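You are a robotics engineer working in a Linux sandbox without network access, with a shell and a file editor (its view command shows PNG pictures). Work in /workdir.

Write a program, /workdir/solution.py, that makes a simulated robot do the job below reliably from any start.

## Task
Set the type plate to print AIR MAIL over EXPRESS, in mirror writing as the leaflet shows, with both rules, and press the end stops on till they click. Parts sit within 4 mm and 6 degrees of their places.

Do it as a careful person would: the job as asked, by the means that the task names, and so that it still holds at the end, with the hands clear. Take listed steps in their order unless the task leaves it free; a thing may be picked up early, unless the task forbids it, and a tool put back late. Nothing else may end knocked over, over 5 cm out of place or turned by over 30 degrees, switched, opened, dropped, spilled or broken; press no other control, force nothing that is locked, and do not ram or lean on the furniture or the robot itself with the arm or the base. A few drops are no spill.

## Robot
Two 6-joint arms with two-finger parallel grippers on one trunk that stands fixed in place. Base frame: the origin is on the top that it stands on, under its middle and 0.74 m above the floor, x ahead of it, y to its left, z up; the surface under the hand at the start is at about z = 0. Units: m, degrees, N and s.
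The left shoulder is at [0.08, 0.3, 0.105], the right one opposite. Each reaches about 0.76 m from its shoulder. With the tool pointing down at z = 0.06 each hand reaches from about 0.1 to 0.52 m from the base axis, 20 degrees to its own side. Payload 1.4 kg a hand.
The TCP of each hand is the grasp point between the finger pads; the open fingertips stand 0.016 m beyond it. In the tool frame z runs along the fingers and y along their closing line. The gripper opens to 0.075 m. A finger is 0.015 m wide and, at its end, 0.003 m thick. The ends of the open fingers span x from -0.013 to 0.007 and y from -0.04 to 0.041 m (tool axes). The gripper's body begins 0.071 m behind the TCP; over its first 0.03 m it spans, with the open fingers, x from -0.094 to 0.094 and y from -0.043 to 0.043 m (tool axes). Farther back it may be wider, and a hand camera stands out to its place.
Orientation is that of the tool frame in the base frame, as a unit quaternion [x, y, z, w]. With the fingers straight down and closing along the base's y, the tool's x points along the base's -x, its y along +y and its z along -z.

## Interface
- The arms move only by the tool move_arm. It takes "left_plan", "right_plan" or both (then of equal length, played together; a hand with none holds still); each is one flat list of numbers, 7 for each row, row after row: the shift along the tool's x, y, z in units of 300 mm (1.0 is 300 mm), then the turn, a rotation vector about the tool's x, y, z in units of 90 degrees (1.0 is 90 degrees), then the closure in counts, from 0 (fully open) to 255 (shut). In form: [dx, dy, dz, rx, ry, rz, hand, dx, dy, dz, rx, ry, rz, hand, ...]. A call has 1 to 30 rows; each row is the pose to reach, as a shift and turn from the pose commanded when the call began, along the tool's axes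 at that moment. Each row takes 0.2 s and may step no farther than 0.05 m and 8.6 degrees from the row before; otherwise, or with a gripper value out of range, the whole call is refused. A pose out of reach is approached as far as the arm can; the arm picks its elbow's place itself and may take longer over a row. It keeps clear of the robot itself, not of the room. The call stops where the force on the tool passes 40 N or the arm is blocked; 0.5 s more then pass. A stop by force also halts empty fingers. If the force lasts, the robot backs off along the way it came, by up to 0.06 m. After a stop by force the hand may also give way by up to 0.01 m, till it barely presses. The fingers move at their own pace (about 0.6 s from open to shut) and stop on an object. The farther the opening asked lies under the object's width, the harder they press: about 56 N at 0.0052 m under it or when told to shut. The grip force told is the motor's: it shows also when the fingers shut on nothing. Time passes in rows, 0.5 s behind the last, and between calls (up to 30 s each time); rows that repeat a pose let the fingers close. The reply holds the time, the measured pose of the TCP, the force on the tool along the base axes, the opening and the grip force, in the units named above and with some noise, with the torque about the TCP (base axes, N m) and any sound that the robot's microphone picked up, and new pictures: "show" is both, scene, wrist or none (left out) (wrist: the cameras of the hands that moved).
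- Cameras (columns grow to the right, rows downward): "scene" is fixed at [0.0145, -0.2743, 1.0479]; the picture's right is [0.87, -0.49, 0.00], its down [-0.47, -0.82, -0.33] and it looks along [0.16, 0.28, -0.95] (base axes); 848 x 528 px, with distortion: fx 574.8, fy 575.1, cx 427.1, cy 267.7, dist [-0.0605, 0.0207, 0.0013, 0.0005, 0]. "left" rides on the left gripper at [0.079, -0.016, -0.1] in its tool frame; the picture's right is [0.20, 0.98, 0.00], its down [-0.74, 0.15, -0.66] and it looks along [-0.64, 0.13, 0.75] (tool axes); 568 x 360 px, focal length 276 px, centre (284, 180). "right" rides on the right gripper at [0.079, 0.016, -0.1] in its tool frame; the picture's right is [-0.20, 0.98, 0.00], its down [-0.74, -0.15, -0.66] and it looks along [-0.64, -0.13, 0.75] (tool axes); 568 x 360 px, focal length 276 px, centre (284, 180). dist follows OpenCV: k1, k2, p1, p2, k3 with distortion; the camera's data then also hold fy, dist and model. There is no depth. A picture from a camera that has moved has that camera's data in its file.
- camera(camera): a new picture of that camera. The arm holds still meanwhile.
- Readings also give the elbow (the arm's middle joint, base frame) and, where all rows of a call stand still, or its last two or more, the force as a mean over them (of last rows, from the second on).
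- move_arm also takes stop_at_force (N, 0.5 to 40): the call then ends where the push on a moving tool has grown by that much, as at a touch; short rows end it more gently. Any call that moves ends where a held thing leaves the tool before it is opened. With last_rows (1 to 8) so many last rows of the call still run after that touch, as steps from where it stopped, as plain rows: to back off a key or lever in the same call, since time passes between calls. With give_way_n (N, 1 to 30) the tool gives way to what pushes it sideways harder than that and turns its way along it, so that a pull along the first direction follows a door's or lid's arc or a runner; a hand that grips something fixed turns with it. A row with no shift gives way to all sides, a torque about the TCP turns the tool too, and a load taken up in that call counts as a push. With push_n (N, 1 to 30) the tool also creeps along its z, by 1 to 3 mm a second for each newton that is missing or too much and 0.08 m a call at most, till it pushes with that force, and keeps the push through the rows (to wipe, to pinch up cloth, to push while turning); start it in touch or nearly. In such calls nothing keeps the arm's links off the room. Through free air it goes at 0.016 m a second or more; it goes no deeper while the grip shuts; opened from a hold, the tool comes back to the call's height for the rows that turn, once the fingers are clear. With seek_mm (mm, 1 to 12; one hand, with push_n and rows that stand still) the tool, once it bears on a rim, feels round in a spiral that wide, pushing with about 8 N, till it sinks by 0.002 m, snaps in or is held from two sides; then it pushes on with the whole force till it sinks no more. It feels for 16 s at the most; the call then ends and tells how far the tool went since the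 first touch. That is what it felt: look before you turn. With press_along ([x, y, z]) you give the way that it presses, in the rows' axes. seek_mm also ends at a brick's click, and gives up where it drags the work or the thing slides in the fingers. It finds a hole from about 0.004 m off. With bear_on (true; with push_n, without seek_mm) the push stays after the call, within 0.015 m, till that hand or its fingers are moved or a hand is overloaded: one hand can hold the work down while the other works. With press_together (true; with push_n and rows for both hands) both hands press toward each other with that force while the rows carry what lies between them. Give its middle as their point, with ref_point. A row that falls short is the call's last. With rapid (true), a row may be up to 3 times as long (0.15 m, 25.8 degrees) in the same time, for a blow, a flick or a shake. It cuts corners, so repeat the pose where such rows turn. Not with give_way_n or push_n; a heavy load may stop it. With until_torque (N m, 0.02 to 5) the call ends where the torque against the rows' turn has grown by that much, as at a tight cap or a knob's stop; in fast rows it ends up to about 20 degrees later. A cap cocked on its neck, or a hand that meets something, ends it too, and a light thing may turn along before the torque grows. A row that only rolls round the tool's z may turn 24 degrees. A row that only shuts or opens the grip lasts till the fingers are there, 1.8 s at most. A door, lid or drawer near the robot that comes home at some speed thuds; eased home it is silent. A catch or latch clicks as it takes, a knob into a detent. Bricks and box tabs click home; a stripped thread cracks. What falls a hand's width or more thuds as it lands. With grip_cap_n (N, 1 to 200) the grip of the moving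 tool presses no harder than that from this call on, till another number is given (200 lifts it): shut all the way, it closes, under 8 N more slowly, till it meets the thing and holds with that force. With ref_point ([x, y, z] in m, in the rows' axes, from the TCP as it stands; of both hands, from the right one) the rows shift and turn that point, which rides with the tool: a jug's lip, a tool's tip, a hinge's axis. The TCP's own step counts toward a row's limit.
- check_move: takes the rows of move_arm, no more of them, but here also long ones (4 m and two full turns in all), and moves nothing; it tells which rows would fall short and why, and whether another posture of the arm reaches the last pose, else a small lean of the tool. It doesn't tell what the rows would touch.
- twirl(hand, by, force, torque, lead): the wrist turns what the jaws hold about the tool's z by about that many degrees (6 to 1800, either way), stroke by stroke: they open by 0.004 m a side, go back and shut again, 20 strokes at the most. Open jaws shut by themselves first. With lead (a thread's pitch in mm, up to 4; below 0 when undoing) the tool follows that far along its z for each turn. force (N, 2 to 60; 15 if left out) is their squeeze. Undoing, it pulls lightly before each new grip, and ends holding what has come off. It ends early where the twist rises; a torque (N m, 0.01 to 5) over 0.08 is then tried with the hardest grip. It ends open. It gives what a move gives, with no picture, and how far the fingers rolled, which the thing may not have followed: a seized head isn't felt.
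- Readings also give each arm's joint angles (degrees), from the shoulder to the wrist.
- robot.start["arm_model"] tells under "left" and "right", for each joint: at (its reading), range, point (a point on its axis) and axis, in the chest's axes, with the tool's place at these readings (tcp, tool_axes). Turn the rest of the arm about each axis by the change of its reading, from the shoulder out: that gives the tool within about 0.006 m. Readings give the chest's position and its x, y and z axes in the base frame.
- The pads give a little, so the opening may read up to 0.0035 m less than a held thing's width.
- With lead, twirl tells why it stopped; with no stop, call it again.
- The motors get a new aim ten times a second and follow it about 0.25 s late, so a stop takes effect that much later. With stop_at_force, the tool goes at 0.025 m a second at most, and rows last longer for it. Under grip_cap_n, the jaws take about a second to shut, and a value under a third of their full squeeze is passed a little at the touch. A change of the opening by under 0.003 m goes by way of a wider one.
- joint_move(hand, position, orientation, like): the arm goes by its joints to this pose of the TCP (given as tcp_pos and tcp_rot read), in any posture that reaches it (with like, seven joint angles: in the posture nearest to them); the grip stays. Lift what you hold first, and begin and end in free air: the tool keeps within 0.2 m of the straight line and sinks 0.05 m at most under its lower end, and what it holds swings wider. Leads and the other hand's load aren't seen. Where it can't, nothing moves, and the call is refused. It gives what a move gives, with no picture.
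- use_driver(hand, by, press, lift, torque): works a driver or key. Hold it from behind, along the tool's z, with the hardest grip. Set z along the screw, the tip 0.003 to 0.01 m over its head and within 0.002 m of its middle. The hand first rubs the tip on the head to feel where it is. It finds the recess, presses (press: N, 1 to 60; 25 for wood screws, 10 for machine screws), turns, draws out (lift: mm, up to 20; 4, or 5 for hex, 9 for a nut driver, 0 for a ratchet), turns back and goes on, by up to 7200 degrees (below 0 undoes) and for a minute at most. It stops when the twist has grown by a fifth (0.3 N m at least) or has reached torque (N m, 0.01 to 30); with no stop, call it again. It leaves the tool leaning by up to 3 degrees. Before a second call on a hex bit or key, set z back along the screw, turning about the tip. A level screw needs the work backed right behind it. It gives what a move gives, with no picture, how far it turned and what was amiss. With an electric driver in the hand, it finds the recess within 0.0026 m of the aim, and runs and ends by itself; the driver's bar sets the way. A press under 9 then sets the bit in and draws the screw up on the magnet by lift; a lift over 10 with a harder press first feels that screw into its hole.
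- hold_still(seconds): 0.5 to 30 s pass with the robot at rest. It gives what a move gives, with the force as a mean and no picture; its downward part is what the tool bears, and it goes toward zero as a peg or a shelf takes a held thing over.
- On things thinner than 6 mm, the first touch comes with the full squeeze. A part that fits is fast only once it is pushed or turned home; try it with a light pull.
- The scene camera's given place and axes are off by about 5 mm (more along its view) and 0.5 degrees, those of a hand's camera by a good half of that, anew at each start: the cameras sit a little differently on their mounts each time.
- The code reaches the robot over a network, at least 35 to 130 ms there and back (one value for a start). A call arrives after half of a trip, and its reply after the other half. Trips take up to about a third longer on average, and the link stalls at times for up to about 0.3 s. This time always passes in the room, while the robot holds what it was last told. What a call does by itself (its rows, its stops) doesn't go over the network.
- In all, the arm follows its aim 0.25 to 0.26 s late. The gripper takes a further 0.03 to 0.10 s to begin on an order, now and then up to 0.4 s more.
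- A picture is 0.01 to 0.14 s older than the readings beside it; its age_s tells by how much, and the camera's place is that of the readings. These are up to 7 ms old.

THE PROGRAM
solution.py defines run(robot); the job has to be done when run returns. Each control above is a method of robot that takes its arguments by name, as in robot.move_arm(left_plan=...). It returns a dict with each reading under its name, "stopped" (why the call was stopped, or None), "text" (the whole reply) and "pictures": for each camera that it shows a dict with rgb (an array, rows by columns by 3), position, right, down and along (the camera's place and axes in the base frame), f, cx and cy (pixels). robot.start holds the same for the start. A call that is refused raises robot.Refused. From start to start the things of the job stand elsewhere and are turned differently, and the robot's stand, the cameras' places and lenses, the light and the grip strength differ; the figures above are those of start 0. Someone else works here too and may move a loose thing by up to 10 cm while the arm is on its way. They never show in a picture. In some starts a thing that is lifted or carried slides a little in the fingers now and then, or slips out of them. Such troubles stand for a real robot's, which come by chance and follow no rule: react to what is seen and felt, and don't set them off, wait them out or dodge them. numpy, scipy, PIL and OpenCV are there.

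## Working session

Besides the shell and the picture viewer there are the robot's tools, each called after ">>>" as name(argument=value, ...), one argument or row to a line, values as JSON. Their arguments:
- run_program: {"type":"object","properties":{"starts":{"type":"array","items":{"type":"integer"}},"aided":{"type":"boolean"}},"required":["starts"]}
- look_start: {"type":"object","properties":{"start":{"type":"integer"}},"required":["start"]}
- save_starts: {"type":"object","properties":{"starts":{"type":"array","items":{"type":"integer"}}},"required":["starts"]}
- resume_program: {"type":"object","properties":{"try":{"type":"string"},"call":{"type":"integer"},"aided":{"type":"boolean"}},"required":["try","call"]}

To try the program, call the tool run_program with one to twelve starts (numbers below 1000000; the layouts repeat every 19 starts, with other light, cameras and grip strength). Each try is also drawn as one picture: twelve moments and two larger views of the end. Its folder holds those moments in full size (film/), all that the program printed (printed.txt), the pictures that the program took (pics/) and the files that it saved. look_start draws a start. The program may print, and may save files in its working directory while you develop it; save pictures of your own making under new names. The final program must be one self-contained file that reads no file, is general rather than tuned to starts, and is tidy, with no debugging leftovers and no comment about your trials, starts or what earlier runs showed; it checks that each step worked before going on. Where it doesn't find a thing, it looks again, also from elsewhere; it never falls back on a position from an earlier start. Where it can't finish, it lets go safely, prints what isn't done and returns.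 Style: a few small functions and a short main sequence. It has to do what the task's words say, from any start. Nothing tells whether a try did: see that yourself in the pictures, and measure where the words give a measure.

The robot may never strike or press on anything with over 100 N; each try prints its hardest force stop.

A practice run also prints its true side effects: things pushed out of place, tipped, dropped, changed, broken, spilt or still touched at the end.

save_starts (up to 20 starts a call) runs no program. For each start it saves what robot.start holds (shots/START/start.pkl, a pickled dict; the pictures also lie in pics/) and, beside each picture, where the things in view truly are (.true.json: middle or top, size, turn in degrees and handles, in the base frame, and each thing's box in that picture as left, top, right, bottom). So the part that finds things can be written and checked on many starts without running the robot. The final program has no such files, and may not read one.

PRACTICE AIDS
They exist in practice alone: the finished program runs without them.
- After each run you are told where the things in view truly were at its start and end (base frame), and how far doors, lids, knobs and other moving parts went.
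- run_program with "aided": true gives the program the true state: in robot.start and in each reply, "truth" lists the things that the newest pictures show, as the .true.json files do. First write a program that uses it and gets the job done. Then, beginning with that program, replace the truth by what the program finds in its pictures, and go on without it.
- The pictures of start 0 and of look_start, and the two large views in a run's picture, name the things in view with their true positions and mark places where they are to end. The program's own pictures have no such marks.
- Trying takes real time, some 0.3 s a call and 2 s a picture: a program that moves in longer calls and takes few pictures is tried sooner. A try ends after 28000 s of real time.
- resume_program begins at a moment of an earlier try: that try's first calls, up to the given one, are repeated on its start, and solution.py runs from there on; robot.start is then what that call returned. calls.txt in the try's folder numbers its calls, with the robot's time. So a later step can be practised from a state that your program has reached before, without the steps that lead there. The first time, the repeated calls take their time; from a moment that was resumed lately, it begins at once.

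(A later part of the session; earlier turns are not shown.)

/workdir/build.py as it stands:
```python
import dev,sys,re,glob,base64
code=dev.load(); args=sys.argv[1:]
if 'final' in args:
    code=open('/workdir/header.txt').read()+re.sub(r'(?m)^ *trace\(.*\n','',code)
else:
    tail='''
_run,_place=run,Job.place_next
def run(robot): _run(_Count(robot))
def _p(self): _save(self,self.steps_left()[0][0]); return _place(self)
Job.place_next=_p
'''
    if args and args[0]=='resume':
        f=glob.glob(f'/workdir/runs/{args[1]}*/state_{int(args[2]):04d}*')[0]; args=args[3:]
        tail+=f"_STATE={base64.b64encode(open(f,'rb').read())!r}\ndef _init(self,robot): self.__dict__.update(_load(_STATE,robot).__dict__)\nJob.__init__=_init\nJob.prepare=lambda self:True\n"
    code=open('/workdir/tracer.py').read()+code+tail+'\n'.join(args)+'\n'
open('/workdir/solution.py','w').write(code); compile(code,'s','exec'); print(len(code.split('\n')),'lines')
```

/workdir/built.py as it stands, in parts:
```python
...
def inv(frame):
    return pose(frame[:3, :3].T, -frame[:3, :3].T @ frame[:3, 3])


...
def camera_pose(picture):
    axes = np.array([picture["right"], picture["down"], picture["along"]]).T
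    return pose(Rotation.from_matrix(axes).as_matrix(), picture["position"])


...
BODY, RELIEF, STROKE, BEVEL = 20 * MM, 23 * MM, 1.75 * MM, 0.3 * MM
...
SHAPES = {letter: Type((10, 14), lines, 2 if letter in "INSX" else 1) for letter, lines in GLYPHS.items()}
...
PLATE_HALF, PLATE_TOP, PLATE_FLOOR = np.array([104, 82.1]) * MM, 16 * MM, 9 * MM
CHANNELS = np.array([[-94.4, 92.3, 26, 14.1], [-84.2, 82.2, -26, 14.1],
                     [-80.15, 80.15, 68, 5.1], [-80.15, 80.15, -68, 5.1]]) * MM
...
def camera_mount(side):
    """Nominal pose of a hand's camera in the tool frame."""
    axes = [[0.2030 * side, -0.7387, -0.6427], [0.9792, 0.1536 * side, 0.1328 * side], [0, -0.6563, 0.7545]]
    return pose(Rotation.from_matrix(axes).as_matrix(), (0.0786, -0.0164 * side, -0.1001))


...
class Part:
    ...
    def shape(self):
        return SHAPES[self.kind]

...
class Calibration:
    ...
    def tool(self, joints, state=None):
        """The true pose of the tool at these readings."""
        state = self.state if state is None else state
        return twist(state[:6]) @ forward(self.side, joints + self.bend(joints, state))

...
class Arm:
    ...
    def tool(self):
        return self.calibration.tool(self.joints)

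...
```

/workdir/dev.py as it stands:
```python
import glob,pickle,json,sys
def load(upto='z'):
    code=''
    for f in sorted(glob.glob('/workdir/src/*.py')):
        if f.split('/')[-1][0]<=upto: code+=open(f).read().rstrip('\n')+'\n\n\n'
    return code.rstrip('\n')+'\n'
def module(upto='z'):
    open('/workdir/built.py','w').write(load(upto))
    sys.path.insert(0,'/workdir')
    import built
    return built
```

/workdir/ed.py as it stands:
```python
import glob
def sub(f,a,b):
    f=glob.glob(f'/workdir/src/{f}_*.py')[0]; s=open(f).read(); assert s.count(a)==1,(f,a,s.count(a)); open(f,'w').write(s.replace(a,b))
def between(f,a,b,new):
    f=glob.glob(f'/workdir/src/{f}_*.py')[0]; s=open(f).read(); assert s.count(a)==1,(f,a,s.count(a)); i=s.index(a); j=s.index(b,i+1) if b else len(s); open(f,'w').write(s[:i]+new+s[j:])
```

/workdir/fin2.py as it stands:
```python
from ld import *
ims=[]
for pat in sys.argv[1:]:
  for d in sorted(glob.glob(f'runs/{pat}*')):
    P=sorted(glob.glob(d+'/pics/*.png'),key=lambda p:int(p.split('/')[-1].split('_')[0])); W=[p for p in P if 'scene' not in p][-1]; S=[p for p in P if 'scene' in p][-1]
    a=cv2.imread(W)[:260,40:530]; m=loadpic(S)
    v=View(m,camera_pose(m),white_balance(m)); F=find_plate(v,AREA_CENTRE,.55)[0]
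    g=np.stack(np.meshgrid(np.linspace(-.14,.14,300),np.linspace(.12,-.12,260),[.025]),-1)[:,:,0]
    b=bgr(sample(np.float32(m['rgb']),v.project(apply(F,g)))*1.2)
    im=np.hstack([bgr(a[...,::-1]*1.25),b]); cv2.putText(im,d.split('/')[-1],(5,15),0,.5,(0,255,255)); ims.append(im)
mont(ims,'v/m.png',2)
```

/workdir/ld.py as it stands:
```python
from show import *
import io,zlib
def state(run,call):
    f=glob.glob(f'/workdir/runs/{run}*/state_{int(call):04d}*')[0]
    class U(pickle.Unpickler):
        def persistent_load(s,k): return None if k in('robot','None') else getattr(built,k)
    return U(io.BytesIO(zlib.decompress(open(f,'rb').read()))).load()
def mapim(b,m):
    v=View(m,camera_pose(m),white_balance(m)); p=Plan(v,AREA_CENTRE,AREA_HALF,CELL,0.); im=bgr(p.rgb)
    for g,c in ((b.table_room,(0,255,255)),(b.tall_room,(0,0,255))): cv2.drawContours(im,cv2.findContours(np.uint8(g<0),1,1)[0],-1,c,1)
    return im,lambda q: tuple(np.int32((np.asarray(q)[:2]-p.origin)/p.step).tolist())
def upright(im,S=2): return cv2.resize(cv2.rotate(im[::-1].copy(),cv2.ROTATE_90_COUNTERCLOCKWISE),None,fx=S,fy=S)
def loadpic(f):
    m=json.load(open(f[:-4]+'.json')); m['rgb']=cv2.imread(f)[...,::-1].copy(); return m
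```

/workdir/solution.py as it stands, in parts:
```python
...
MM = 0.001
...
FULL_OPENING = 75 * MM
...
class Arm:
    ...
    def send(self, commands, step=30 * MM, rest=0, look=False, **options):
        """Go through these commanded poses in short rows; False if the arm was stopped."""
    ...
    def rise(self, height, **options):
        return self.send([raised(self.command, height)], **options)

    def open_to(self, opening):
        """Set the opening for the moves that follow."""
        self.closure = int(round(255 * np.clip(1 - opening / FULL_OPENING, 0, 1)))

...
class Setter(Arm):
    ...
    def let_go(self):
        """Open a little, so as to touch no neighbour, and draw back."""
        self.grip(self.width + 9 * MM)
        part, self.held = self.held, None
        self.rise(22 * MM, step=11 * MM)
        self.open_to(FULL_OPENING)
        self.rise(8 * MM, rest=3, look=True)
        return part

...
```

View /workdir/v/m.png

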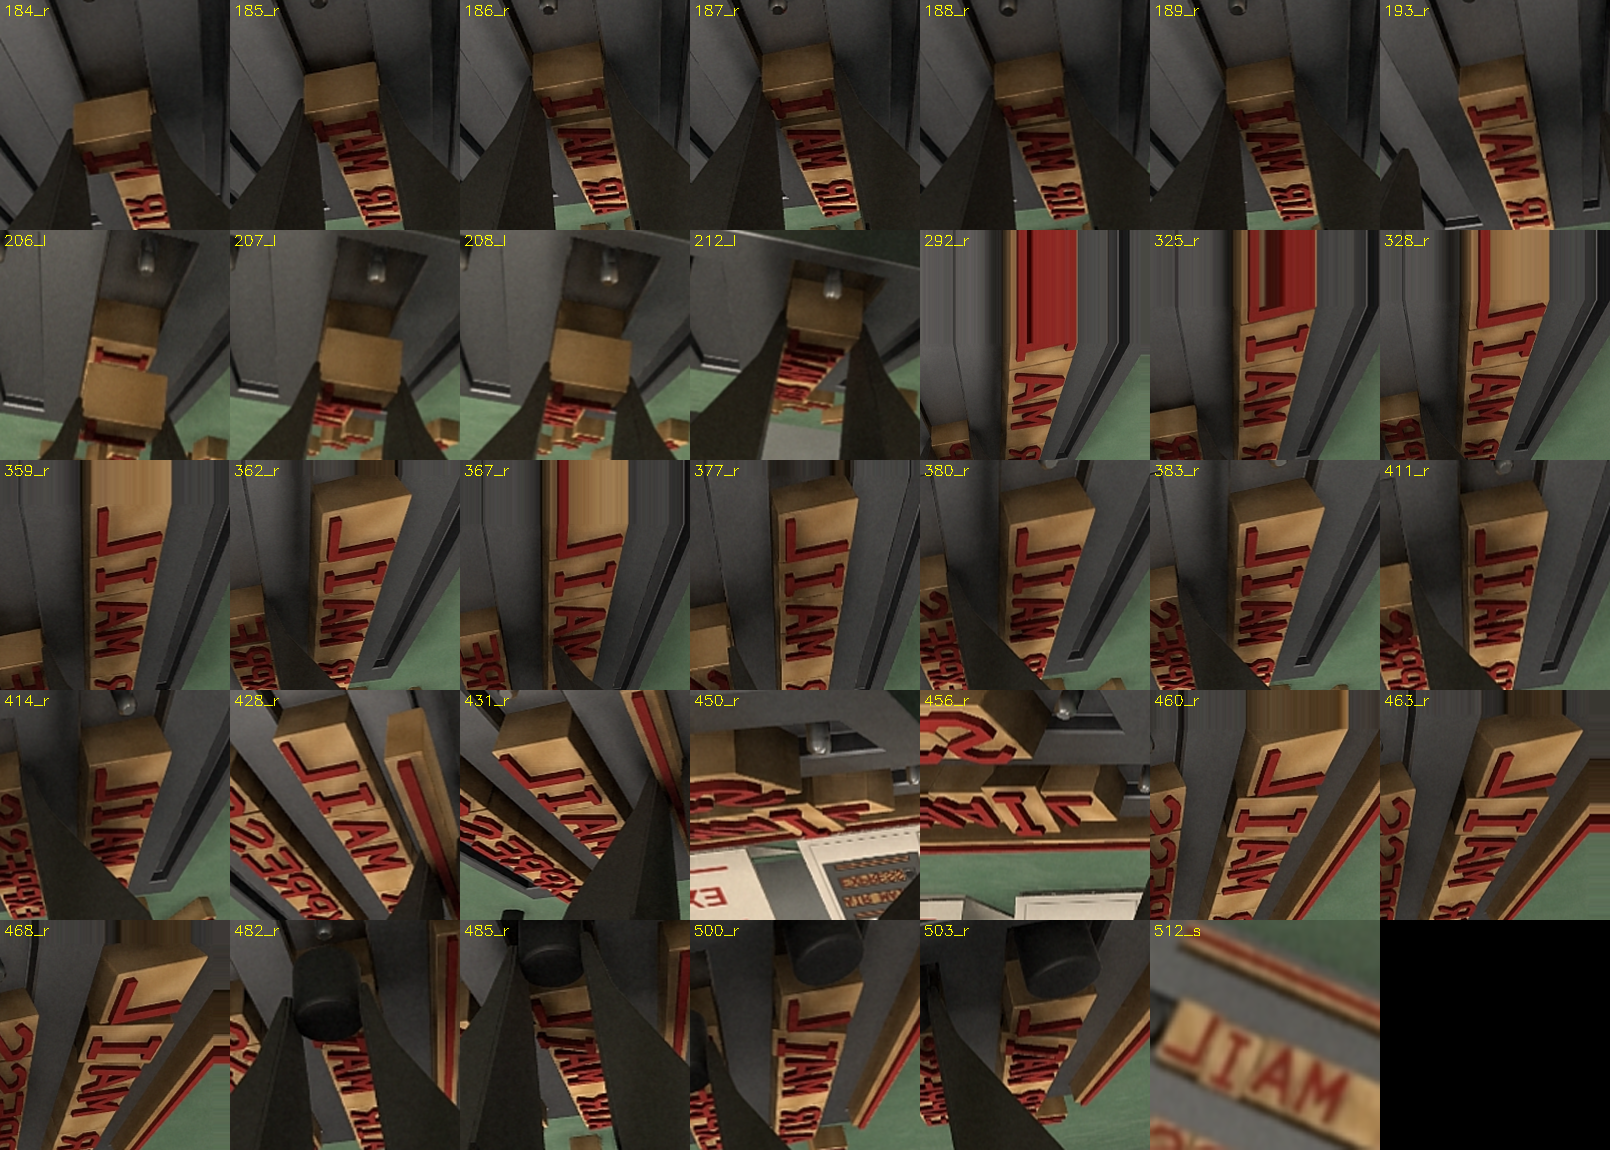

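```bash
cd /workdir && python3 - <<'E'
import cv2,numpy as np,glob,json
from ld import *
ims=[]
for n in range(427,451):
    for f in glob.glob(f'runs/081_start3032/pics/{n}_*.png'):
        m=loadpic(f); tool=camera_pose(m)@inv(camera_mount(-1))
        print(f[-13:],np.round(tool[:3,3]*1000,1),np.round(tool[:3,2],2))
        im=cv2.imread(f);cv2.putText(im,str(n),(5,25),0,0.8,(0,255,255),2)
        if im.shape[0]==360 and 429<n<442: ims.append(im)
ims=ims[:9]; ims+=[np.zeros_like(ims[0])]*(-len(ims)%3)
cv2.imwrite('v/m.png',np.vstack([np.hstack(ims[i:i+3]) for i in range(0,len(ims),3)]))
print(BODY,RELIEF,PLATE_FLOOR,PLATE_TOP,CHANNELS,SHAPES['rule'].half,SHAPES['A'].half)
E
```

```text
427_right.png [307.2  57.8  75.4] [ 0.24 -0.08 -0.97]
428_right.png [ 454.2 -130.7   80.5] [ 0.21 -0.18 -0.96]
429_right.png [ 453.8 -129.4   62.9] [ 0.21 -0.17 -0.96]
430_right.png [ 455.4 -128.9   50.8] [ 0.21 -0.17 -0.96]
431_right.png [ 455.3 -128.9   35.5] [ 0.21 -0.17 -0.96]
434_right.png [ 457.4 -128.2   57.8] [ 0.22 -0.17 -0.96]
438_right.png [ 652.2 -261.3   83.8] [ 0.56 -0.47 -0.69]
439_right.png [ 671.2 -268.9   50.6] [ 0.56 -0.47 -0.69]
440_right.png [ 670.9 -272.2   28.6] [ 0.54 -0.47 -0.7 ]
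442_right.png [ 674.7 -271.9   34.9] [ 0.55 -0.47 -0.69]
444_right.png [ 660.1 -262.2   85. ] [ 0.56 -0.46 -0.69]
445_right.png [ 284.1 -132.4   90.2] [ 0.37  0.63 -0.68]
450_right.png [ 292.  -115.8   56.8] [ 0.36  0.63 -0.69]
0.02 0.023 0.009000000000000001 0.016 [[-0.09  0.09  0.03  0.01]
 [-0.08  0.08 -0.03  0.01]
 [-0.08  0.08  0.07  0.01]
 [-0.08  0.08 -0.07  0.01]] [0.08 0.01] [0.01 0.01]
```

View /workdir/v/m.png

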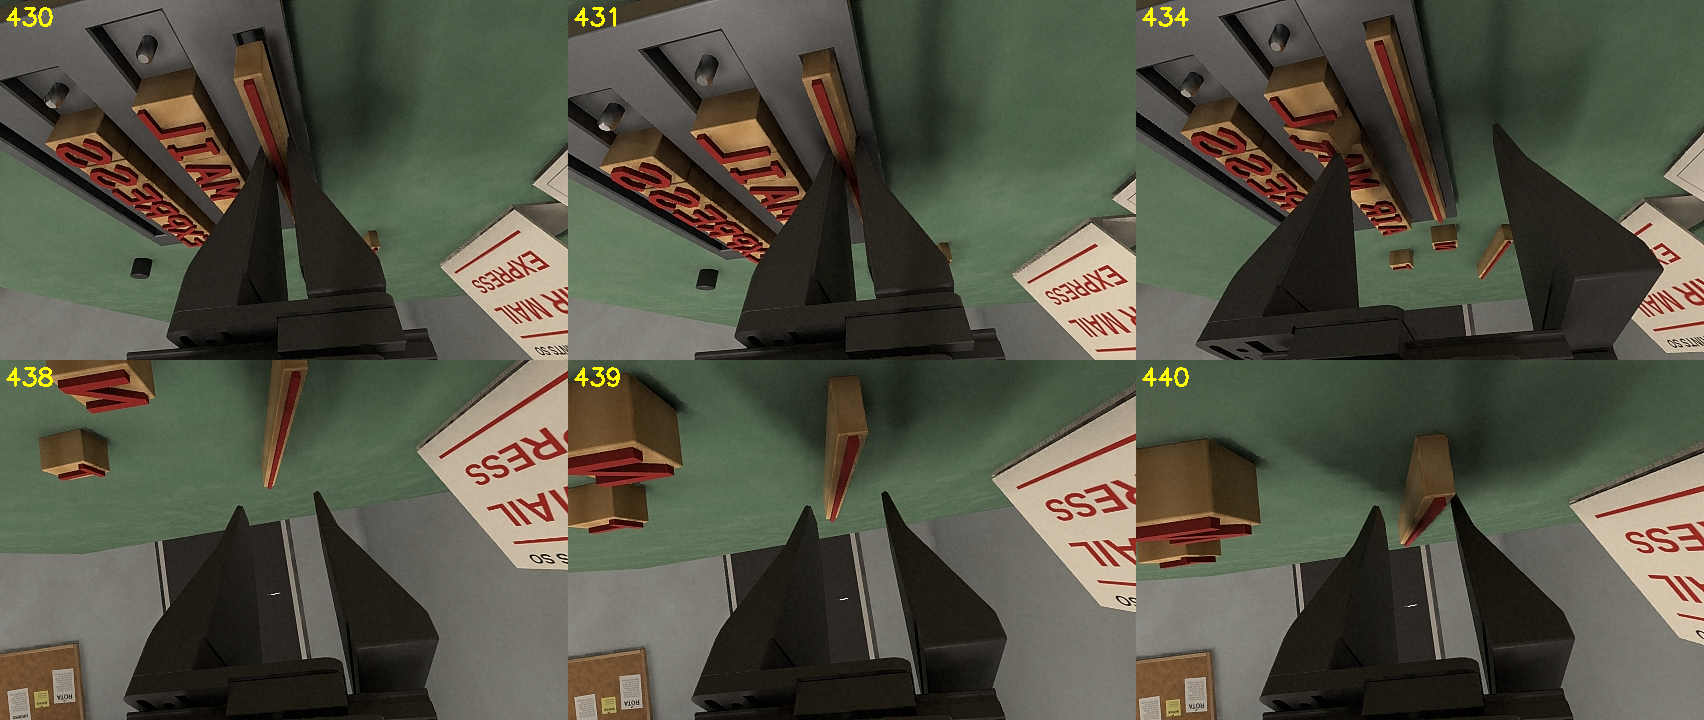

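```bash
cd /workdir && python3 - <<'E'
from ed import *
sub('j','''        """Open a little, so as to touch no neighbour, and draw back."""
''','''        """Open a little, so as to touch no neighbour, and all the way once the fingertips are well above the type."""
''')
sub('j','''        self.rise(22 * MM, step=11 * MM)
        self.open_to(FULL_OPENING)
        self.rise(8 * MM, rest=3, look=True)
''','''        self.rise(36 * MM, step=11 * MM)
        self.open_to(FULL_OPENING)
        self.send([], rest=4, look=True)
''')
E
python3 build.py final; cp -r src src_bak12; cp solution.py final_bak12.py; diff final_bak11.py solution.py; sed -n 1,30p solution.py
```

```text
2119 lines
1728c1728
<         """Open a little, so as to touch no neighbour, and draw back."""
---
>         """Open a little, so as to touch no neighbour, and all the way once the fingertips are well above the type."""
1731c1731
<         self.rise(22 * MM, step=11 * MM)
---
>         self.rise(36 * MM, step=11 * MM)
1733c1733
<         self.rise(8 * MM, rest=3, look=True)
---
>         self.send([], rest=4, look=True)
"""Sets a stamp's type plate: AIR MAIL over EXPRESS in mirror writing, both rules, then the end stops.

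The fixed camera maps the table. The hand cameras read each part, calibrate the arms against the plate and
guide every pick and every placing. A part that cannot be set with the first grip is put down and taken anew;
one that lies too far off for any grip is first swept nearer with a rule.
"""
import copy
import itertools
import re
from dataclasses import dataclass, field
from functools import lru_cache

import cv2
import numpy as np
from scipy import ndimage
from scipy.spatial.transform import Rotation

MM = 0.001
DEG = np.pi / 180
UP = np.array([0.0, 0.0, 1.0])


# ---------------------------------------------------------------- geometry

def turn(vector):
    """Rotation matrix of a rotation vector."""
    return cv2.Rodrigues(np.asarray(vector, float))[0]


def turn_vector(rotation):
```

>>> run_program(
  starts=[3034,3035,3036,3038,3039,3040,3041,3042,3044,3046,3051,3056],
)

```text
start 3034: the program ran to its end; ended at 915 s after 481 calls; force stops 0; side effects: none; picture: runs/082_start3034/film.png
truly, at the start (base frame, m): type plate middle [0.389, -0.12, 0.011], turned 178.0 degrees; letter a type block middle [0.299, 0.066, 0.012], turned -50.0 degrees; letter i type block middle [0.172, -0.405, 0.012], turned -143.0 degrees; letter r type block middle [0.352, 0.051, 0.012], turned 15.0 degrees; blank type block middle [0.268, -0.563, 0.01], turned 80.0 degrees; letter m type block middle [0.525, 0.017, 0.012], turned -55.0 degrees; letter a type block middle [0.236, -0.16, 0.012], turned 67.0 degrees; letter i type block middle [0.154, -0.045, 0.012], turned -80.0 degrees; letter l type block middle [0.301, 0.146, 0.012], turned 18.0 degrees; letter e type block middle [0.57, -0.378, 0.012], turned 54.0 degrees; letter x type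 block middle [0.559, 0.119, 0.012], turned -63.0 degrees; letter p type block middle [0.53, -0.489, 0.012], turned -141.0 degrees; letter r type block middle [0.533, 0.214, 0.012], turned 3.0 degrees; letter e type block middle [0.562, -0.141, 0.012], turned 74.0 degrees; letter s type block middle [0.34, -0.488, 0.012], turned 127.0 degrees; letter s type block middle [0.298, -0.377, 0.012], turned -137.0 degrees
truly, at the end (base frame, m): type plate middle [0.389, -0.12, 0.011], turned 178.0 degrees; letter a type block middle [0.306, -0.143, 0.021], turned 178.0 degrees; letter i type block middle [0.426, -0.147, 0.021], turned 178.0 degrees; letter r type block middle [0.377, -0.093, 0.021], turned 178.0 degrees; blank type block middle [0.366, -0.146, 0.019], turned 178.0 degrees; letter m type block middle [0.386, -0.146, 0.021], turned 178.0 degrees; letter a type block middle [0.406, -0.147, 0.021], turned 178.0 degrees; letter i type block middle [0.326, -0.144, 0.021], turned 178.0 degrees; letter l type block middle [0.446, -0.148, 0.021], turned 179.0 degrees; letter e type block middle [0.397, -0.094, 0.021], turned 178.0 degrees; letter x type block middle [0.337, -0.092, 0.021], turned -2.0 degrees; letter p type block middle [0.357, -0.093, 0.021], turned 178.0 degrees; letter r type block middle [0.346, -0.145, 0.021], turned 178.0 degrees; letter e type block middle [0.317, -0.092, 0.021], turned 178.0 degrees; letter s type block middle [0.417, -0.094, 0.021], turned 178.0 degrees; letter s type block middle [0.437, -0.095, 0.021], turned 178.0 degrees
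Setback: the part is not the one expected.
The plate is set.

start 3035: the program ran to its end; ended at 818 s after 468 calls; force stops 0; side effects: none; picture: runs/082_start3035/film.png
truly, at the start (base frame, m): type plate middle [0.431, -0.205, 0.011], turned -45.0 degrees; letter a type block middle [0.181, 0.06, 0.012], turned -79.0 degrees; letter i type block middle [0.491, -0.092, 0.012], turned -167.0 degrees; letter r type block middle [0.326, -0.33, 0.012], turned 43.0 degrees; blank type block middle [0.666, -0.178, 0.01], turned -58.0 degrees; letter a type block middle [0.16, -0.089, 0.012], turned 42.0 degrees; letter i type block middle [0.553, -0.126, 0.012], turned 120.0 degrees; letter l type block middle [0.353, -0.062, 0.012], turned -41.0 degrees; letter e type block middle [0.542, -0.308, 0.012], turned 41.0 degrees; letter x type block middle [0.296, 0.075, 0.012], turned -111.0 degrees; letter p type block middle [0.6, -0.171, 0.012], turned -139.0 degrees; letter r type block middle [0.196, -0.019, 0.012], turned 23.0 degrees; letter e type block middle [0.336, 0.028, 0.012], turned 10.0 degrees; letter s type block middle [0.652, -0.473, 0.012], turned 57.0 degrees; letter s type block middle [0.532, -0.029, 0.012], turned 115.0 degrees; type rule middle [0.413, 0.057, 0.012], turned -24.0 degrees
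truly, at the end (base frame, m): type plate middle [0.431, -0.205, 0.011], turned -45.0 degrees; letter a type block middle [0.437, -0.174, 0.021], turned -45.0 degrees; letter i type block middle [0.494, -0.231, 0.021], turned 135.0 degrees; letter r type block middle [0.48, -0.216, 0.021], turned -45.0 degrees; blank type block middle [0.466, -0.202, 0.019], turned 135.0 degrees; letter m type block middle [0.451, -0.189, 0.021], turned -45.0 degrees; letter a type block middle [0.508, -0.245, 0.021], turned -45.0 degrees; letter i type block middle [0.423, -0.16, 0.021], turned -45.0 degrees; letter l type block middle [0.409, -0.146, 0.021], turned -45.0 degrees; letter e type block middle [0.407, -0.218, 0.021], turned -45.0 degrees; letter x type block middle [0.45, -0.26, 0.021], turned 135.0 degrees; letter p type block middle [0.436, -0.246, 0.021], turned -45.0 degrees; letter r type block middle [0.422, -0.232, 0.021], turned -45.0 degrees; letter e type block middle [0.464, -0.274, 0.021], turned -45.0 degrees; letter s type block middle [0.379, -0.189, 0.021], turned -44.0 degrees; letter s type block middle [0.394, -0.204, 0.021], turned -45.0 degrees
The plate is set.

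start 3036: the program ran to its end; ended at 868 s after 459 calls; force stops 0; side effects: none; picture: runs/082_start3036/film.png
truly, at the start (base frame, m): type plate middle [0.36, -0.25, 0.011], turned -90.0 degrees; letter a type block middle [0.479, 0.052, 0.012], turned -162.0 degrees; letter i type block middle [0.528, -0.612, 0.012], turned 79.0 degrees; letter r type block middle [0.379, 0.118, 0.012], turned 132.0 degrees; blank type block middle [0.231, -0.628, 0.01], turned 129.0 degrees; letter m type block middle [0.361, 0.065, 0.012], turned -121.0 degrees; letter a type block middle [0.308, 0.039, 0.012], turned -136.0 degrees; letter i type block middle [0.429, 0.022, 0.012], turned 132.0 degrees; letter l type block middle [0.49, -0.112, 0.012], turned 2.0 degrees; letter e type block middle [0.218, -0.513, 0.012], turned -10.0 degrees; letter x type block middle [0.178, -0.259, 0.012], turned -108.0 degrees; letter p type block middle [0.286, -0.531, 0.012], turned 139.0 degrees; letter r type block middle [0.234, 0.081, 0.012], turned -38.0 degrees; letter e type block middle [0.486, -0.214, 0.012], turned -102.0 degrees; letter s type block middle [0.536, -0.342, 0.012], turned 86.0 degrees; type rule middle [0.144, -0.091, 0.012], turned 144.0 degrees
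truly, at the end (base frame, m): type plate middle [0.36, -0.25, 0.011], turned -90.0 degrees; letter a type block middle [0.386, -0.232, 0.021], turned -90.0 degrees; letter i type block middle [0.386, -0.212, 0.021], turned -90.0 degrees; letter r type block middle [0.334, -0.262, 0.021], turned -90.0 degrees; blank type block middle [0.386, -0.272, 0.019], turned -90.0 degrees; letter m type block middle [0.386, -0.252, 0.021], turned -90.0 degrees; letter a type block middle [0.386, -0.332, 0.021], turned -90.0 degrees; letter i type block middle [0.386, -0.312, 0.021], turned -90.0 degrees; letter l type block middle [0.386, -0.192, 0.021], turned -90.0 degrees; letter e type block middle [0.334, -0.322, 0.021], turned -90.0 degrees; letter x type block middle [0.334, -0.302, 0.021], turned -90.0 degrees; letter p type block middle [0.334, -0.282, 0.021], turned -90.0 degrees; letter r type block middle [0.386, -0.292, 0.021], turned -90.0 degrees; letter e type block middle [0.334, -0.242, 0.021], turned -90.0 degrees; letter s type block middle [0.334, -0.202, 0.021], turned -90.0 degrees; letter s type block middle [0.334, -0.222, 0.021], turned -90.0 degrees
Setback: the part has moved.
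The plate is set.

start 3038: the program ran to its end; ended at 904 s after 493 calls; force stops 0; side effects: none; picture: runs/082_start3038/film.png
truly, at the start (base frame, m): type plate middle [0.253, -0.096, 0.011], turned 88.0 degrees; letter a type block middle [0.334, 0.333, 0.012], turned 98.0 degrees; letter i type block middle [0.22, -0.447, 0.012], turned -27.0 degrees; letter r type block middle [0.473, 0.246, 0.012], turned -83.0 degrees; blank type block middle [0.469, -0.271, 0.01], turned 36.0 degrees; letter m type block middle [0.5, 0.198, 0.012], turned -164.0 degrees; letter a type block middle [0.473, -0.09, 0.012], turned -59.0 degrees; letter i type block middle [0.303, 0.065, 0.012], turned 63.0 degrees; letter l type block middle [0.572, 0.205, 0.012], turned 49.0 degrees; letter e type block middle [0.443, -0.168, 0.012], turned 2.0 degrees; letter x type block middle [0.179, 0.169, 0.012], turned 152.0 degrees; letter p type block middle [0.336, -0.376, 0.012], turned -118.0 degrees; letter r type block middle [0.544, -0.049, 0.012], turned -145.0 degrees; letter e type block middle [0.445, 0.112, 0.012], turned -127.0 degrees; letter s type block middle [0.481, -0.045, 0.012], turned 86.0 degrees; letter s type block middle [0.159, -0.258, 0.012], turned 55.0 degrees
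truly, at the end (base frame, m): type plate middle [0.253, -0.096, 0.011], turned 88.0 degrees; letter a type block middle [0.23, -0.013, 0.021], turned 88.0 degrees; letter i type block middle [0.226, -0.133, 0.021], turned 88.0 degrees; letter r type block middle [0.229, -0.053, 0.021], turned 88.0 degrees; blank type block middle [0.228, -0.073, 0.019], turned 88.0 degrees; letter m type block middle [0.227, -0.093, 0.021], turned 88.0 degrees; letter a type block middle [0.227, -0.113, 0.021], turned 88.0 degrees; letter i type block middle [0.229, -0.033, 0.021], turned 88.0 degrees; letter l type block middle [0.225, -0.153, 0.021], turned 88.0 degrees; letter e type block middle [0.282, -0.024, 0.021], turned 88.0 degrees; letter x type block middle [0.281, -0.044, 0.021], turned 88.0 degrees; letter p type block middle [0.28, -0.064, 0.021], turned 88.0 degrees; letter r type block middle [0.279, -0.084, 0.021], turned 88.0 degrees; letter e type block middle [0.279, -0.104, 0.021], turned 88.0 degrees; letter s type block middle [0.279, -0.124, 0.021], turned 88.0 degrees; letter s type block middle [0.277, -0.144, 0.021], turned 88.0 degrees
Setback: the part has slipped out.
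The plate is set.

start 3039: the program ran to its end; ended at 1153 s after 612 calls; force stops 0; side effects: none; picture: runs/082_start3039/film.png
truly, at the start (base frame, m): type plate middle [0.431, -0.205, 0.011], turned -45.0 degrees; letter a type block middle [0.2, -0.062, 0.012], turned 98.0 degrees; letter i type block middle [0.305, -0.29, 0.012], turned -84.0 degrees; letter r type block middle [0.259, -0.244, 0.012], turned -164.0 degrees; blank type block middle [0.559, -0.411, 0.01], turned 173.0 degrees; letter m type block middle [0.549, -0.115, 0.012], turned 145.0 degrees; letter a type block middle [0.334, 0.025, 0.012], turned -60.0 degrees; letter i type block middle [0.455, 0.051, 0.012], turned -33.0 degrees; letter l type block middle [0.424, -0.004, 0.012], turned -112.0 degrees; letter e type block middle [0.259, -0.324, 0.012], turned -31.0 degrees; letter x type block middle [0.593, -0.192, 0.012], turned -18.0 degrees; letter p type block middle [0.647, -0.3, 0.012], turned 112.0 degrees; letter r type block middle [0.326, 0.146, 0.012], turned -1.0 degrees; letter e type block middle [0.09, -0.003, 0.012], turned 27.0 degrees; letter s type block middle [0.73, -0.257, 0.012], turned -148.0 degrees; letter s type block middle [0.552, -0.319, 0.012], turned 47.0 degrees
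truly, at the end (base frame, m): type plate middle [0.431, -0.205, 0.011], turned -45.0 degrees; letter a type block middle [0.508, -0.245, 0.021], turned -45.0 degrees; letter i type block middle [0.494, -0.231, 0.021], turned -45.0 degrees; letter r type block middle [0.422, -0.232, 0.021], turned -45.0 degrees; blank type block middle [0.466, -0.202, 0.019], turned 135.0 degrees; letter m type block middle [0.452, -0.188, 0.021], turned -45.0 degrees; letter a type block middle [0.437, -0.174, 0.021], turned -45.0 degrees; letter i type block middle [0.423, -0.16, 0.021], turned -45.0 degrees; letter l type block middle [0.409, -0.146, 0.021], turned -45.0 degrees; letter e type block middle [0.464, -0.274, 0.021], turned -45.0 degrees; letter x type block middle [0.45, -0.26, 0.021], turned -45.0 degrees; letter p type block middle [0.436, -0.246, 0.021], turned -45.0 degrees; letter r type block middle [0.48, -0.216, 0.021], turned -45.0 degrees; letter e type block middle [0.408, -0.218, 0.021], turned -45.0 degrees; letter s type block middle [0.379, -0.19, 0.021], turned 135.0 degrees; letter s type block middle [0.394, -0.204, 0.021], turned -45.0 degrees
Setback: the part is not where it was.
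Setback: the part is not where it was.
Setback: the part is not where it was.
Setback: the part has moved.
Setback: the part has moved.
Setback: the rule has slid in the fingers.
The plate is set.

start 3040: the program ran to its end; ended at 742 s after 398 calls; force stops 0; side effects: none; picture: runs/082_start3040/film.png
truly, at the start (base frame, m): type plate middle [0.31, 0.0, 0.011], turned -90.0 degrees; letter a type block middle [0.433, 0.103, 0.012], turned -48.0 degrees; letter i type block middle [0.332, -0.412, 0.012], turned 22.0 degrees; letter r type block middle [0.269, 0.234, 0.012], turned -133.0 degrees; blank type block middle [0.427, -0.328, 0.01], turned 73.0 degrees; letter m type block middle [0.19, 0.047, 0.012], turned 34.0 degrees; letter a type block middle [0.419, 0.274, 0.012], turned -14.0 degrees; letter i type block middle [0.467, 0.351, 0.012], turned -58.0 degrees; letter l type block middle [0.232, 0.163, 0.012], turned -139.0 degrees; letter e type block middle [0.382, -0.359, 0.012], turned -10.0 degrees; letter x type block middle [0.453, 0.017, 0.012], turned 150.0 degrees; letter p type block middle [0.173, -0.117, 0.012], turned 129.0 degrees; letter e type block middle [0.501, -0.072, 0.012], turned 25.0 degrees; letter s type block middle [0.225, -0.23, 0.012], turned 123.0 degrees; letter s type block middle [0.397, -0.23, 0.012], turned 25.0 degrees; type rule middle [0.379, 0.176, 0.012], turned -13.0 degrees
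truly, at the end (base frame, m): type plate middle [0.31, 0.0, 0.011], turned -90.0 degrees; letter a type block middle [0.336, -0.082, 0.021], turned -90.0 degrees; letter i type block middle [0.336, 0.038, 0.021], turned 90.0 degrees; letter r type block middle [0.284, -0.012, 0.021], turned -90.0 degrees; blank type block middle [0.336, -0.022, 0.019], turned 90.0 degrees; letter m type block middle [0.336, -0.002, 0.021], turned -90.0 degrees; letter a type block middle [0.336, 0.018, 0.021], turned -90.0 degrees; letter i type block middle [0.336, -0.062, 0.021], turned -90.0 degrees; letter l type block middle [0.336, 0.058, 0.021], turned -90.0 degrees; letter e type block middle [0.284, -0.072, 0.021], turned -90.0 degrees; letter x type block middle [0.284, -0.052, 0.021], turned 90.0 degrees; letter p type block middle [0.284, -0.032, 0.021], turned -90.0 degrees; letter r type block middle [0.336, -0.042, 0.021], turned -90.0 degrees; letter e type block middle [0.284, 0.008, 0.021], turned -90.0 degrees; letter s type block middle [0.284, 0.048, 0.021], turned -90.0 degrees; letter s type block middle [0.284, 0.028, 0.021], turned 90.0 degrees
The plate is set.

start 3041: the program ran to its end; ended at 976 s after 522 calls; force stops 0; side effects: none; picture: runs/082_start3041/film.png
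truly, at the start (base frame, m): type plate middle [0.36, -0.05, 0.011], turned -90.0 degrees; letter a type block middle [0.234, -0.144, 0.012], turned -150.0 degrees; letter i type block middle [0.18, -0.416, 0.012], turned 12.0 degrees; letter r type block middle [0.261, 0.191, 0.012], turned 121.0 degrees; blank type block middle [0.349, -0.333, 0.01], turned 176.0 degrees; letter m type block middle [0.212, 0.22, 0.012], turned -163.0 degrees; letter a type block middle [0.562, -0.031, 0.012], turned 160.0 degrees; letter i type block middle [0.55, -0.136, 0.012], turned 131.0 degrees; letter l type block middle [0.236, 0.094, 0.012], turned -74.0 degrees; letter e type block middle [0.245, -0.332, 0.012], turned -2.0 degrees; letter x type block middle [0.387, 0.217, 0.012], turned -36.0 degrees; letter p type block middle [0.539, -0.292, 0.012], turned 53.0 degrees; letter r type block middle [0.506, 0.309, 0.012], turned -163.0 degrees; letter e type block middle [0.468, 0.216, 0.012], turned -178.0 degrees; letter s type block middle [0.439, -0.265, 0.012], turned -168.0 degrees; letter s type block middle [0.307, -0.391, 0.012], turned 118.0 degrees
truly, at the end (base frame, m): type plate middle [0.36, -0.05, 0.011], turned -90.0 degrees; letter a type block middle [0.386, -0.132, 0.021], turned -90.0 degrees; letter i type block middle [0.386, -0.112, 0.021], turned 90.0 degrees; letter r type block middle [0.386, -0.092, 0.021], turned -90.0 degrees; blank type block middle [0.386, -0.072, 0.019], turned -90.0 degrees; letter m type block middle [0.386, -0.052, 0.021], turned -90.0 degrees; letter a type block middle [0.386, -0.032, 0.021], turned -90.0 degrees; letter i type block middle [0.386, -0.012, 0.021], turned 90.0 degrees; letter l type block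 middle [0.386, 0.008, 0.021], turned -90.0 degrees; letter e type block middle [0.334, -0.122, 0.021], turned -90.0 degrees; letter x type block middle [0.334, -0.102, 0.021], turned -90.0 degrees; letter p type block middle [0.334, -0.082, 0.021], turned -90.0 degrees; letter r type block middle [0.334, -0.062, 0.021], turned -90.0 degrees; letter e type block middle [0.334, -0.042, 0.021], turned -90.0 degrees; letter s type block middle [0.334, -0.002, 0.021], turned -90.0 degrees; letter s type block middle [0.334, -0.022, 0.021], turned -90.0 degrees
The plate is set.

start 3042: the program ran to its end; ended at 844 s after 455 calls; force stops 0; side effects: none; picture: runs/082_start3042/film.png
truly, at the start (base frame, m): type plate middle [0.31, 0.0, 0.011], turned -90.0 degrees; letter a type block middle [0.455, 0.024, 0.012], turned -80.0 degrees; letter i type block middle [0.166, -0.29, 0.012], turned -54.0 degrees; letter r type block middle [0.116, 0.075, 0.012], turned -161.0 degrees; blank type block middle [0.194, -0.23, 0.01], turned 163.0 degrees; letter m type block middle [0.365, 0.135, 0.012], turned 78.0 degrees; letter a type block middle [0.295, 0.258, 0.012], turned 117.0 degrees; letter l type block middle [0.156, 0.209, 0.012], turned 69.0 degrees; letter e type block middle [0.55, -0.085, 0.012], turned 152.0 degrees; letter x type block middle [0.167, 0.119, 0.012], turned -70.0 degrees; letter p type block middle [0.498, -0.154, 0.012], turned -76.0 degrees; letter r type block middle [0.165, -0.044, 0.012], turned -33.0 degrees; letter e type block middle [0.27, 0.184, 0.012], turned 56.0 degrees; letter s type block middle [0.347, -0.375, 0.012], turned -93.0 degrees; letter s type block middle [0.367, -0.245, 0.012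], turned 30.0 degrees; type rule middle [0.437, 0.329, 0.012], turned -104.0 degrees
truly, at the end (base frame, m): type plate middle [0.31, 0.0, 0.011], turned -90.0 degrees; letter a type block middle [0.336, -0.082, 0.021], turned -90.0 degrees; letter i type block middle [0.336, -0.062, 0.021], turned 90.0 degrees; letter r type block middle [0.284, -0.012, 0.021], turned -90.0 degrees; blank type block middle [0.336, -0.022, 0.019], turned -90.0 degrees; letter m type block middle [0.336, -0.002, 0.021], turned -90.0 degrees; letter a type block middle [0.336, 0.018, 0.021], turned -90.0 degrees; letter i type block middle [0.336, 0.038, 0.021], turned -90.0 degrees; letter l type block middle [0.336, 0.058, 0.021], turned -90.0 degrees; letter e type block middle [0.284, 0.008, 0.021], turned -90.0 degrees; letter x type block middle [0.284, -0.052, 0.021], turned -90.0 degrees; letter p type block middle [0.284, -0.032, 0.021], turned -90.0 degrees; letter r type block middle [0.336, -0.042, 0.021], turned -90.0 degrees; letter e type block middle [0.284, -0.072, 0.021], turned -90.0 degrees; letter s type block middle [0.284, 0.048, 0.021], turned 90.0 degrees; letter s type block middle [0.284, 0.028, 0.021], turned 90.0 degrees
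The plate is set.

start 3044: the program ran to its end; ended at 1053 s after 568 calls; force stops 0; side effects: none; picture: runs/082_start3044/film.png
truly, at the start (base frame, m): type plate middle [0.31, 0.0, 0.011], turned -90.0 degrees; letter a type block middle [0.351, 0.256, 0.012], turned 45.0 degrees; letter i type block middle [0.262, -0.403, 0.012], turned -52.0 degrees; letter r type block middle [0.352, 0.384, 0.012], turned -37.0 degrees; letter m type block middle [0.434, 0.145, 0.012], turned -82.0 degrees; letter a type block middle [0.315, 0.166, 0.012], turned -113.0 degrees; letter i type block middle [0.414, 0.356, 0.012], turned 52.0 degrees; letter l type block middle [0.158, 0.125, 0.012], turned 101.0 degrees; letter e type block middle [0.437, -0.423, 0.012], turned 138.0 degrees; letter x type block middle [0.485, 0.285, 0.012], turned -25.0 degrees; letter p type block middle [0.51, -0.066, 0.012], turned -122.0 degrees; letter r type block middle [0.271, 0.362, 0.012], turned 23.0 degrees; letter e type block middle [0.459, 0.041, 0.012], turned -105.0 degrees; letter s type block middle [0.172, 0.073, 0.012], turned -26.0 degrees; letter s type block middle [0.188, -0.338, 0.012], turned 88.0 degrees; type rule middle [0.519, 0.058, 0.012], turned 82.0 degrees
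truly, at the end (base frame, m): type plate middle [0.326, 0.037, 0.011], turned -88.0 degrees; letter a type block middle [0.351, 0.056, 0.021], turned -88.0 degrees; letter i type block middle [0.354, -0.025, 0.021], turned 92.0 degrees; letter r type block middle [0.301, 0.024, 0.021], turned -87.0 degrees; blank type block middle [0.353, 0.015, 0.019], turned 92.0 degrees; letter m type block middle [0.353, 0.035, 0.021], turned -88.0 degrees; letter a type block middle [0.356, -0.045, 0.021], turned -88.0 degrees; letter i type block middle [0.351, 0.076, 0.021], turned -88.0 degrees; letter l type block middle [0.35, 0.096, 0.021], turned -88.0 degrees; letter e type block middle [0.303, -0.037, 0.021], turned -88.0 degrees; letter x type block middle [0.302, -0.016, 0.021], turned -87.0 degrees; letter p type block middle [0.302, 0.004, 0.021], turned -87.0 degrees; letter r type block middle [0.354, -0.005, 0.021], turned -88.0 degrees; letter e type block middle [0.3, 0.044, 0.021], turned -87.0 degrees; letter s type block middle [0.299, 0.064, 0.021], turned -87.0 degrees; letter s type block middle [0.299, 0.084, 0.021], turned 93.0 degrees
Setback: the part does not go in.
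Setback: the part does not go in.
Setback: the part does not go in.
The plate is set.

start 3046: the program ran to its end; ended at 829 s after 460 calls; force stops 0; side effects: none; picture: runs/082_start3046/film.png
truly, at the start (base frame, m): type plate middle [0.396, -0.24, 0.011], turned -45.0 degrees; letter a type block middle [0.478, -0.063, 0.012], turned 138.0 degrees; letter i type block middle [0.591, -0.373, 0.012], turned 164.0 degrees; letter r type block middle [0.19, -0.143, 0.012], turned -120.0 degrees; blank type block middle [0.587, -0.564, 0.01], turned -107.0 degrees; letter m type block middle [0.522, -0.198, 0.012], turned 116.0 degrees; letter a type block middle [0.339, -0.077, 0.012], turned -58.0 degrees; letter i type block middle [0.398, -0.069, 0.012], turned 157.0 degrees; letter l type block middle [0.141, -0.125, 0.012], turned -64.0 degrees; letter e type block middle [0.597, -0.206, 0.012], turned -38.0 degrees; letter x type block middle [0.281, 0.068, 0.012], turned -65.0 degrees; letter p type block middle [0.278, -0.46, 0.012], turned 23.0 degrees; letter r type block middle [0.339, -0.388, 0.012], turned 27.0 degrees; letter e type block middle [0.206, -0.252, 0.012], turned -8.0 degrees; letter s type block middle [0.484, -0.398, 0.012], turned 72.0 degrees; letter s type block middle [0.534, -0.491, 0.012], turned -105.0 degrees
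truly, at the end (base frame, m): type plate middle [0.396, -0.24, 0.011], turned -45.0 degrees; letter a type block middle [0.402, -0.209, 0.021], turned -45.0 degrees; letter i type block middle [0.388, -0.196, 0.021], turned 135.0 degrees; letter r type block middle [0.386, -0.268, 0.021], turned -45.0 degrees; blank type block middle [0.43, -0.238, 0.019], turned 135.0 degrees; letter m type block middle [0.416, -0.224, 0.021], turned -45.0 degrees; letter a type block middle [0.473, -0.28, 0.021], turned -45.0 degrees; letter i type block middle [0.458, -0.266, 0.021], turned 135.0 degrees; letter l type block middle [0.374, -0.181, 0.021], turned -45.0 degrees; letter e type block middle [0.372, -0.254, 0.021], turned -45.0 degrees; letter x type block middle [0.415, -0.296, 0.021], turned 135.0 degrees; letter p type block middle [0.401, -0.282, 0.021], turned -45.0 degrees; letter r type block middle [0.445, -0.252, 0.021], turned -45.0 degrees; letter e type block middle [0.429, -0.31, 0.021], turned -45.0 degrees; letter s type block middle [0.358, -0.239, 0.021], turned -45.0 degrees; letter s type block middle [0.344, -0.225, 0.021], turned 135.0 degrees
Setback: the part is not the one expected.
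The plate is set.

start 3051: the program ran to its end; ended at 1022 s after 558 calls; force stops 0; side effects: none; picture: runs/082_start3051/film.png
truly, at the start (base frame, m): type plate middle [0.431, -0.205, 0.011], turned -45.0 degrees; letter a type block middle [0.547, -0.308, 0.012], turned 6.0 degrees; letter r type block middle [0.504, 0.02, 0.012], turned 153.0 degrees; blank type block middle [0.646, -0.107, 0.01], turned -73.0 degrees; letter m type block middle [0.16, -0.184, 0.012], turned -41.0 degrees; letter a type block middle [0.193, 0.023, 0.012], turned 92.0 degrees; letter i type block middle [0.362, -0.315, 0.012], turned -161.0 degrees; letter l type block middle [0.423, -0.035, 0.012], turned -65.0 degrees; letter e type block middle [0.614, -0.322, 0.012], turned 99.0 degrees; letter x type block middle [0.142, 0.08, 0.012], turned -98.0 degrees; letter p type block middle [0.622, -0.204, 0.012], turned -143.0 degrees; letter r type block middle [0.236, -0.005, 0.012], turned 119.0 degrees; letter e type block middle [0.263, -0.08, 0.012], turned -31.0 degrees; letter s type block middle [0.643, -0.389, 0.012], turned 99.0 degrees; letter s type block middle [0.488, -0.089, 0.012], turned 20.0 degrees; type rule middle [0.344, 0.038, 0.012], turned 155.0 degrees
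truly, at the end (base frame, m): type plate middle [0.431, -0.205, 0.011], turned -45.0 degrees; letter a type block middle [0.437, -0.174, 0.021], turned -45.0 degrees; letter i type block middle [0.423, -0.16, 0.021], turned 135.0 degrees; letter r type block middle [0.422, -0.232, 0.021], turned -45.0 degrees; blank type block middle [0.466, -0.202, 0.019], turned 135.0 degrees; letter m type block middle [0.451, -0.188, 0.021], turned -45.0 degrees; letter a type block middle [0.508, -0.245, 0.021], turned -45.0 degrees; letter i type block middle [0.494, -0.231, 0.021], turned 135.0 degrees; letter l type block middle [0.409, -0.146, 0.021], turned -44.0 degrees; letter e type block middle [0.408, -0.218, 0.021], turned -45.0 degrees; letter x type block middle [0.45, -0.26, 0.021], turned 135.0 degrees; letter p type block middle [0.436, -0.246, 0.021], turned -45.0 degrees; letter r type block middle [0.479, -0.217, 0.021], turned -45.0 degrees; letter e type block middle [0.464, -0.274, 0.021], turned -45.0 degrees; letter s type block middle [0.379, -0.19, 0.021], turned -45.0 degrees; letter s type block middle [0.393, -0.204, 0.021], turned -45.0 degrees
Setback: the part has slipped out.
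Setback: the way is blocked.
Setback: the part has slipped out.
The plate is set.

start 3056: the program ran to its end; ended at 1417 s after 753 calls; force stops 0; side effects: none; picture: runs/082_start3056/film.png
truly, at the start (base frame, m): type plate middle [0.49, 0.032, 0.011], turned 91.0 degrees; letter a type block middle [0.206, 0.236, 0.012], turned -17.0 degrees; letter i type block middle [0.455, 0.239, 0.012], turned 77.0 degrees; letter r type block middle [0.153, 0.02, 0.012], turned 70.0 degrees; blank type block middle [0.811, -0.113, 0.01], turned 24.0 degrees; letter m type block middle [0.31, -0.005, 0.012], turned 78.0 degrees; letter a type block middle [0.078, 0.15, 0.012], turned 82.0 degrees; letter i type block middle [0.255, -0.174, 0.012], turned 149.0 degrees; letter l type block middle [0.201, 0.09, 0.012], turned 147.0 degrees; letter e type block middle [0.368, 0.077, 0.012], turned 161.0 degrees; letter x type block middle [0.476, 0.184, 0.012], turned -173.0 degrees; letter p type block middle [0.655, 0.223, 0.012], turned -165.0 degrees; letter r type block middle [0.132, 0.172, 0.012], turned -152.0 degrees; letter e type block middle [0.269, 0.043, 0.012], turned 105.0 degrees; letter s type block middle [0.705, 0.012, 0.012], turned -3.0 degrees; letter s type block middle [0.592, -0.215, 0.012], turned -141.0 degrees
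truly, at the end (base frame, m): type plate middle [0.49, 0.032, 0.011], turned 91.0 degrees; letter a type block middle [0.462, 0.114, 0.021], turned 91.0 degrees; letter i type block middle [0.465, -0.006, 0.021], turned -89.0 degrees; letter r type block middle [0.463, 0.074, 0.021], turned 91.0 degrees; blank type block middle [0.464, 0.054, 0.019], turned -89.0 degrees; letter m type block middle [0.464, 0.034, 0.021], turned 91.0 degrees; letter a type block middle [0.464, 0.014, 0.021], turned 91.0 degrees; letter i type block middle [0.463, 0.094, 0.021], turned 91.0 degrees; letter l type block middle [0.466, -0.026, 0.021], turned 91.0 degrees; letter e type block middle [0.516, 0.025, 0.021], turned 91.0 degrees; letter x type block middle [0.515, 0.085, 0.021], turned 91.0 degrees; letter p type block middle [0.516, 0.065, 0.021], turned 91.0 degrees; letter r type block middle [0.516, 0.045, 0.021], turned 91.0 degrees; letter e type block middle [0.515, 0.105, 0.021], turned 91.0 degrees; letter s type block middle [0.517, -0.015, 0.021], turned 91.0 degrees; letter s type block middle [0.517, 0.005, 0.021], turned -89.0 degrees
Setback: the part has slipped out.
Setback: the part is out of reach.
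Setback: the part has slid in the fingers.
Setback: the part has slipped out.
Setback: the part is not the one expected.
The plate is set.
```

```bash
cd /workdir && cmp solution.py final_bak12.py && echo same && python3 fin2.py 082; ls runs | grep '^082'; ls runs/082_start3044
```

```text
same
082_start3034
082_start3035
082_start3036
082_start3038
082_start3039
082_start3040
082_start3041
082_start3042
082_start3044
082_start3046
082_start3051
082_start3056
calls.txt
film
film.png
pics
printed.txt
solution.py
```

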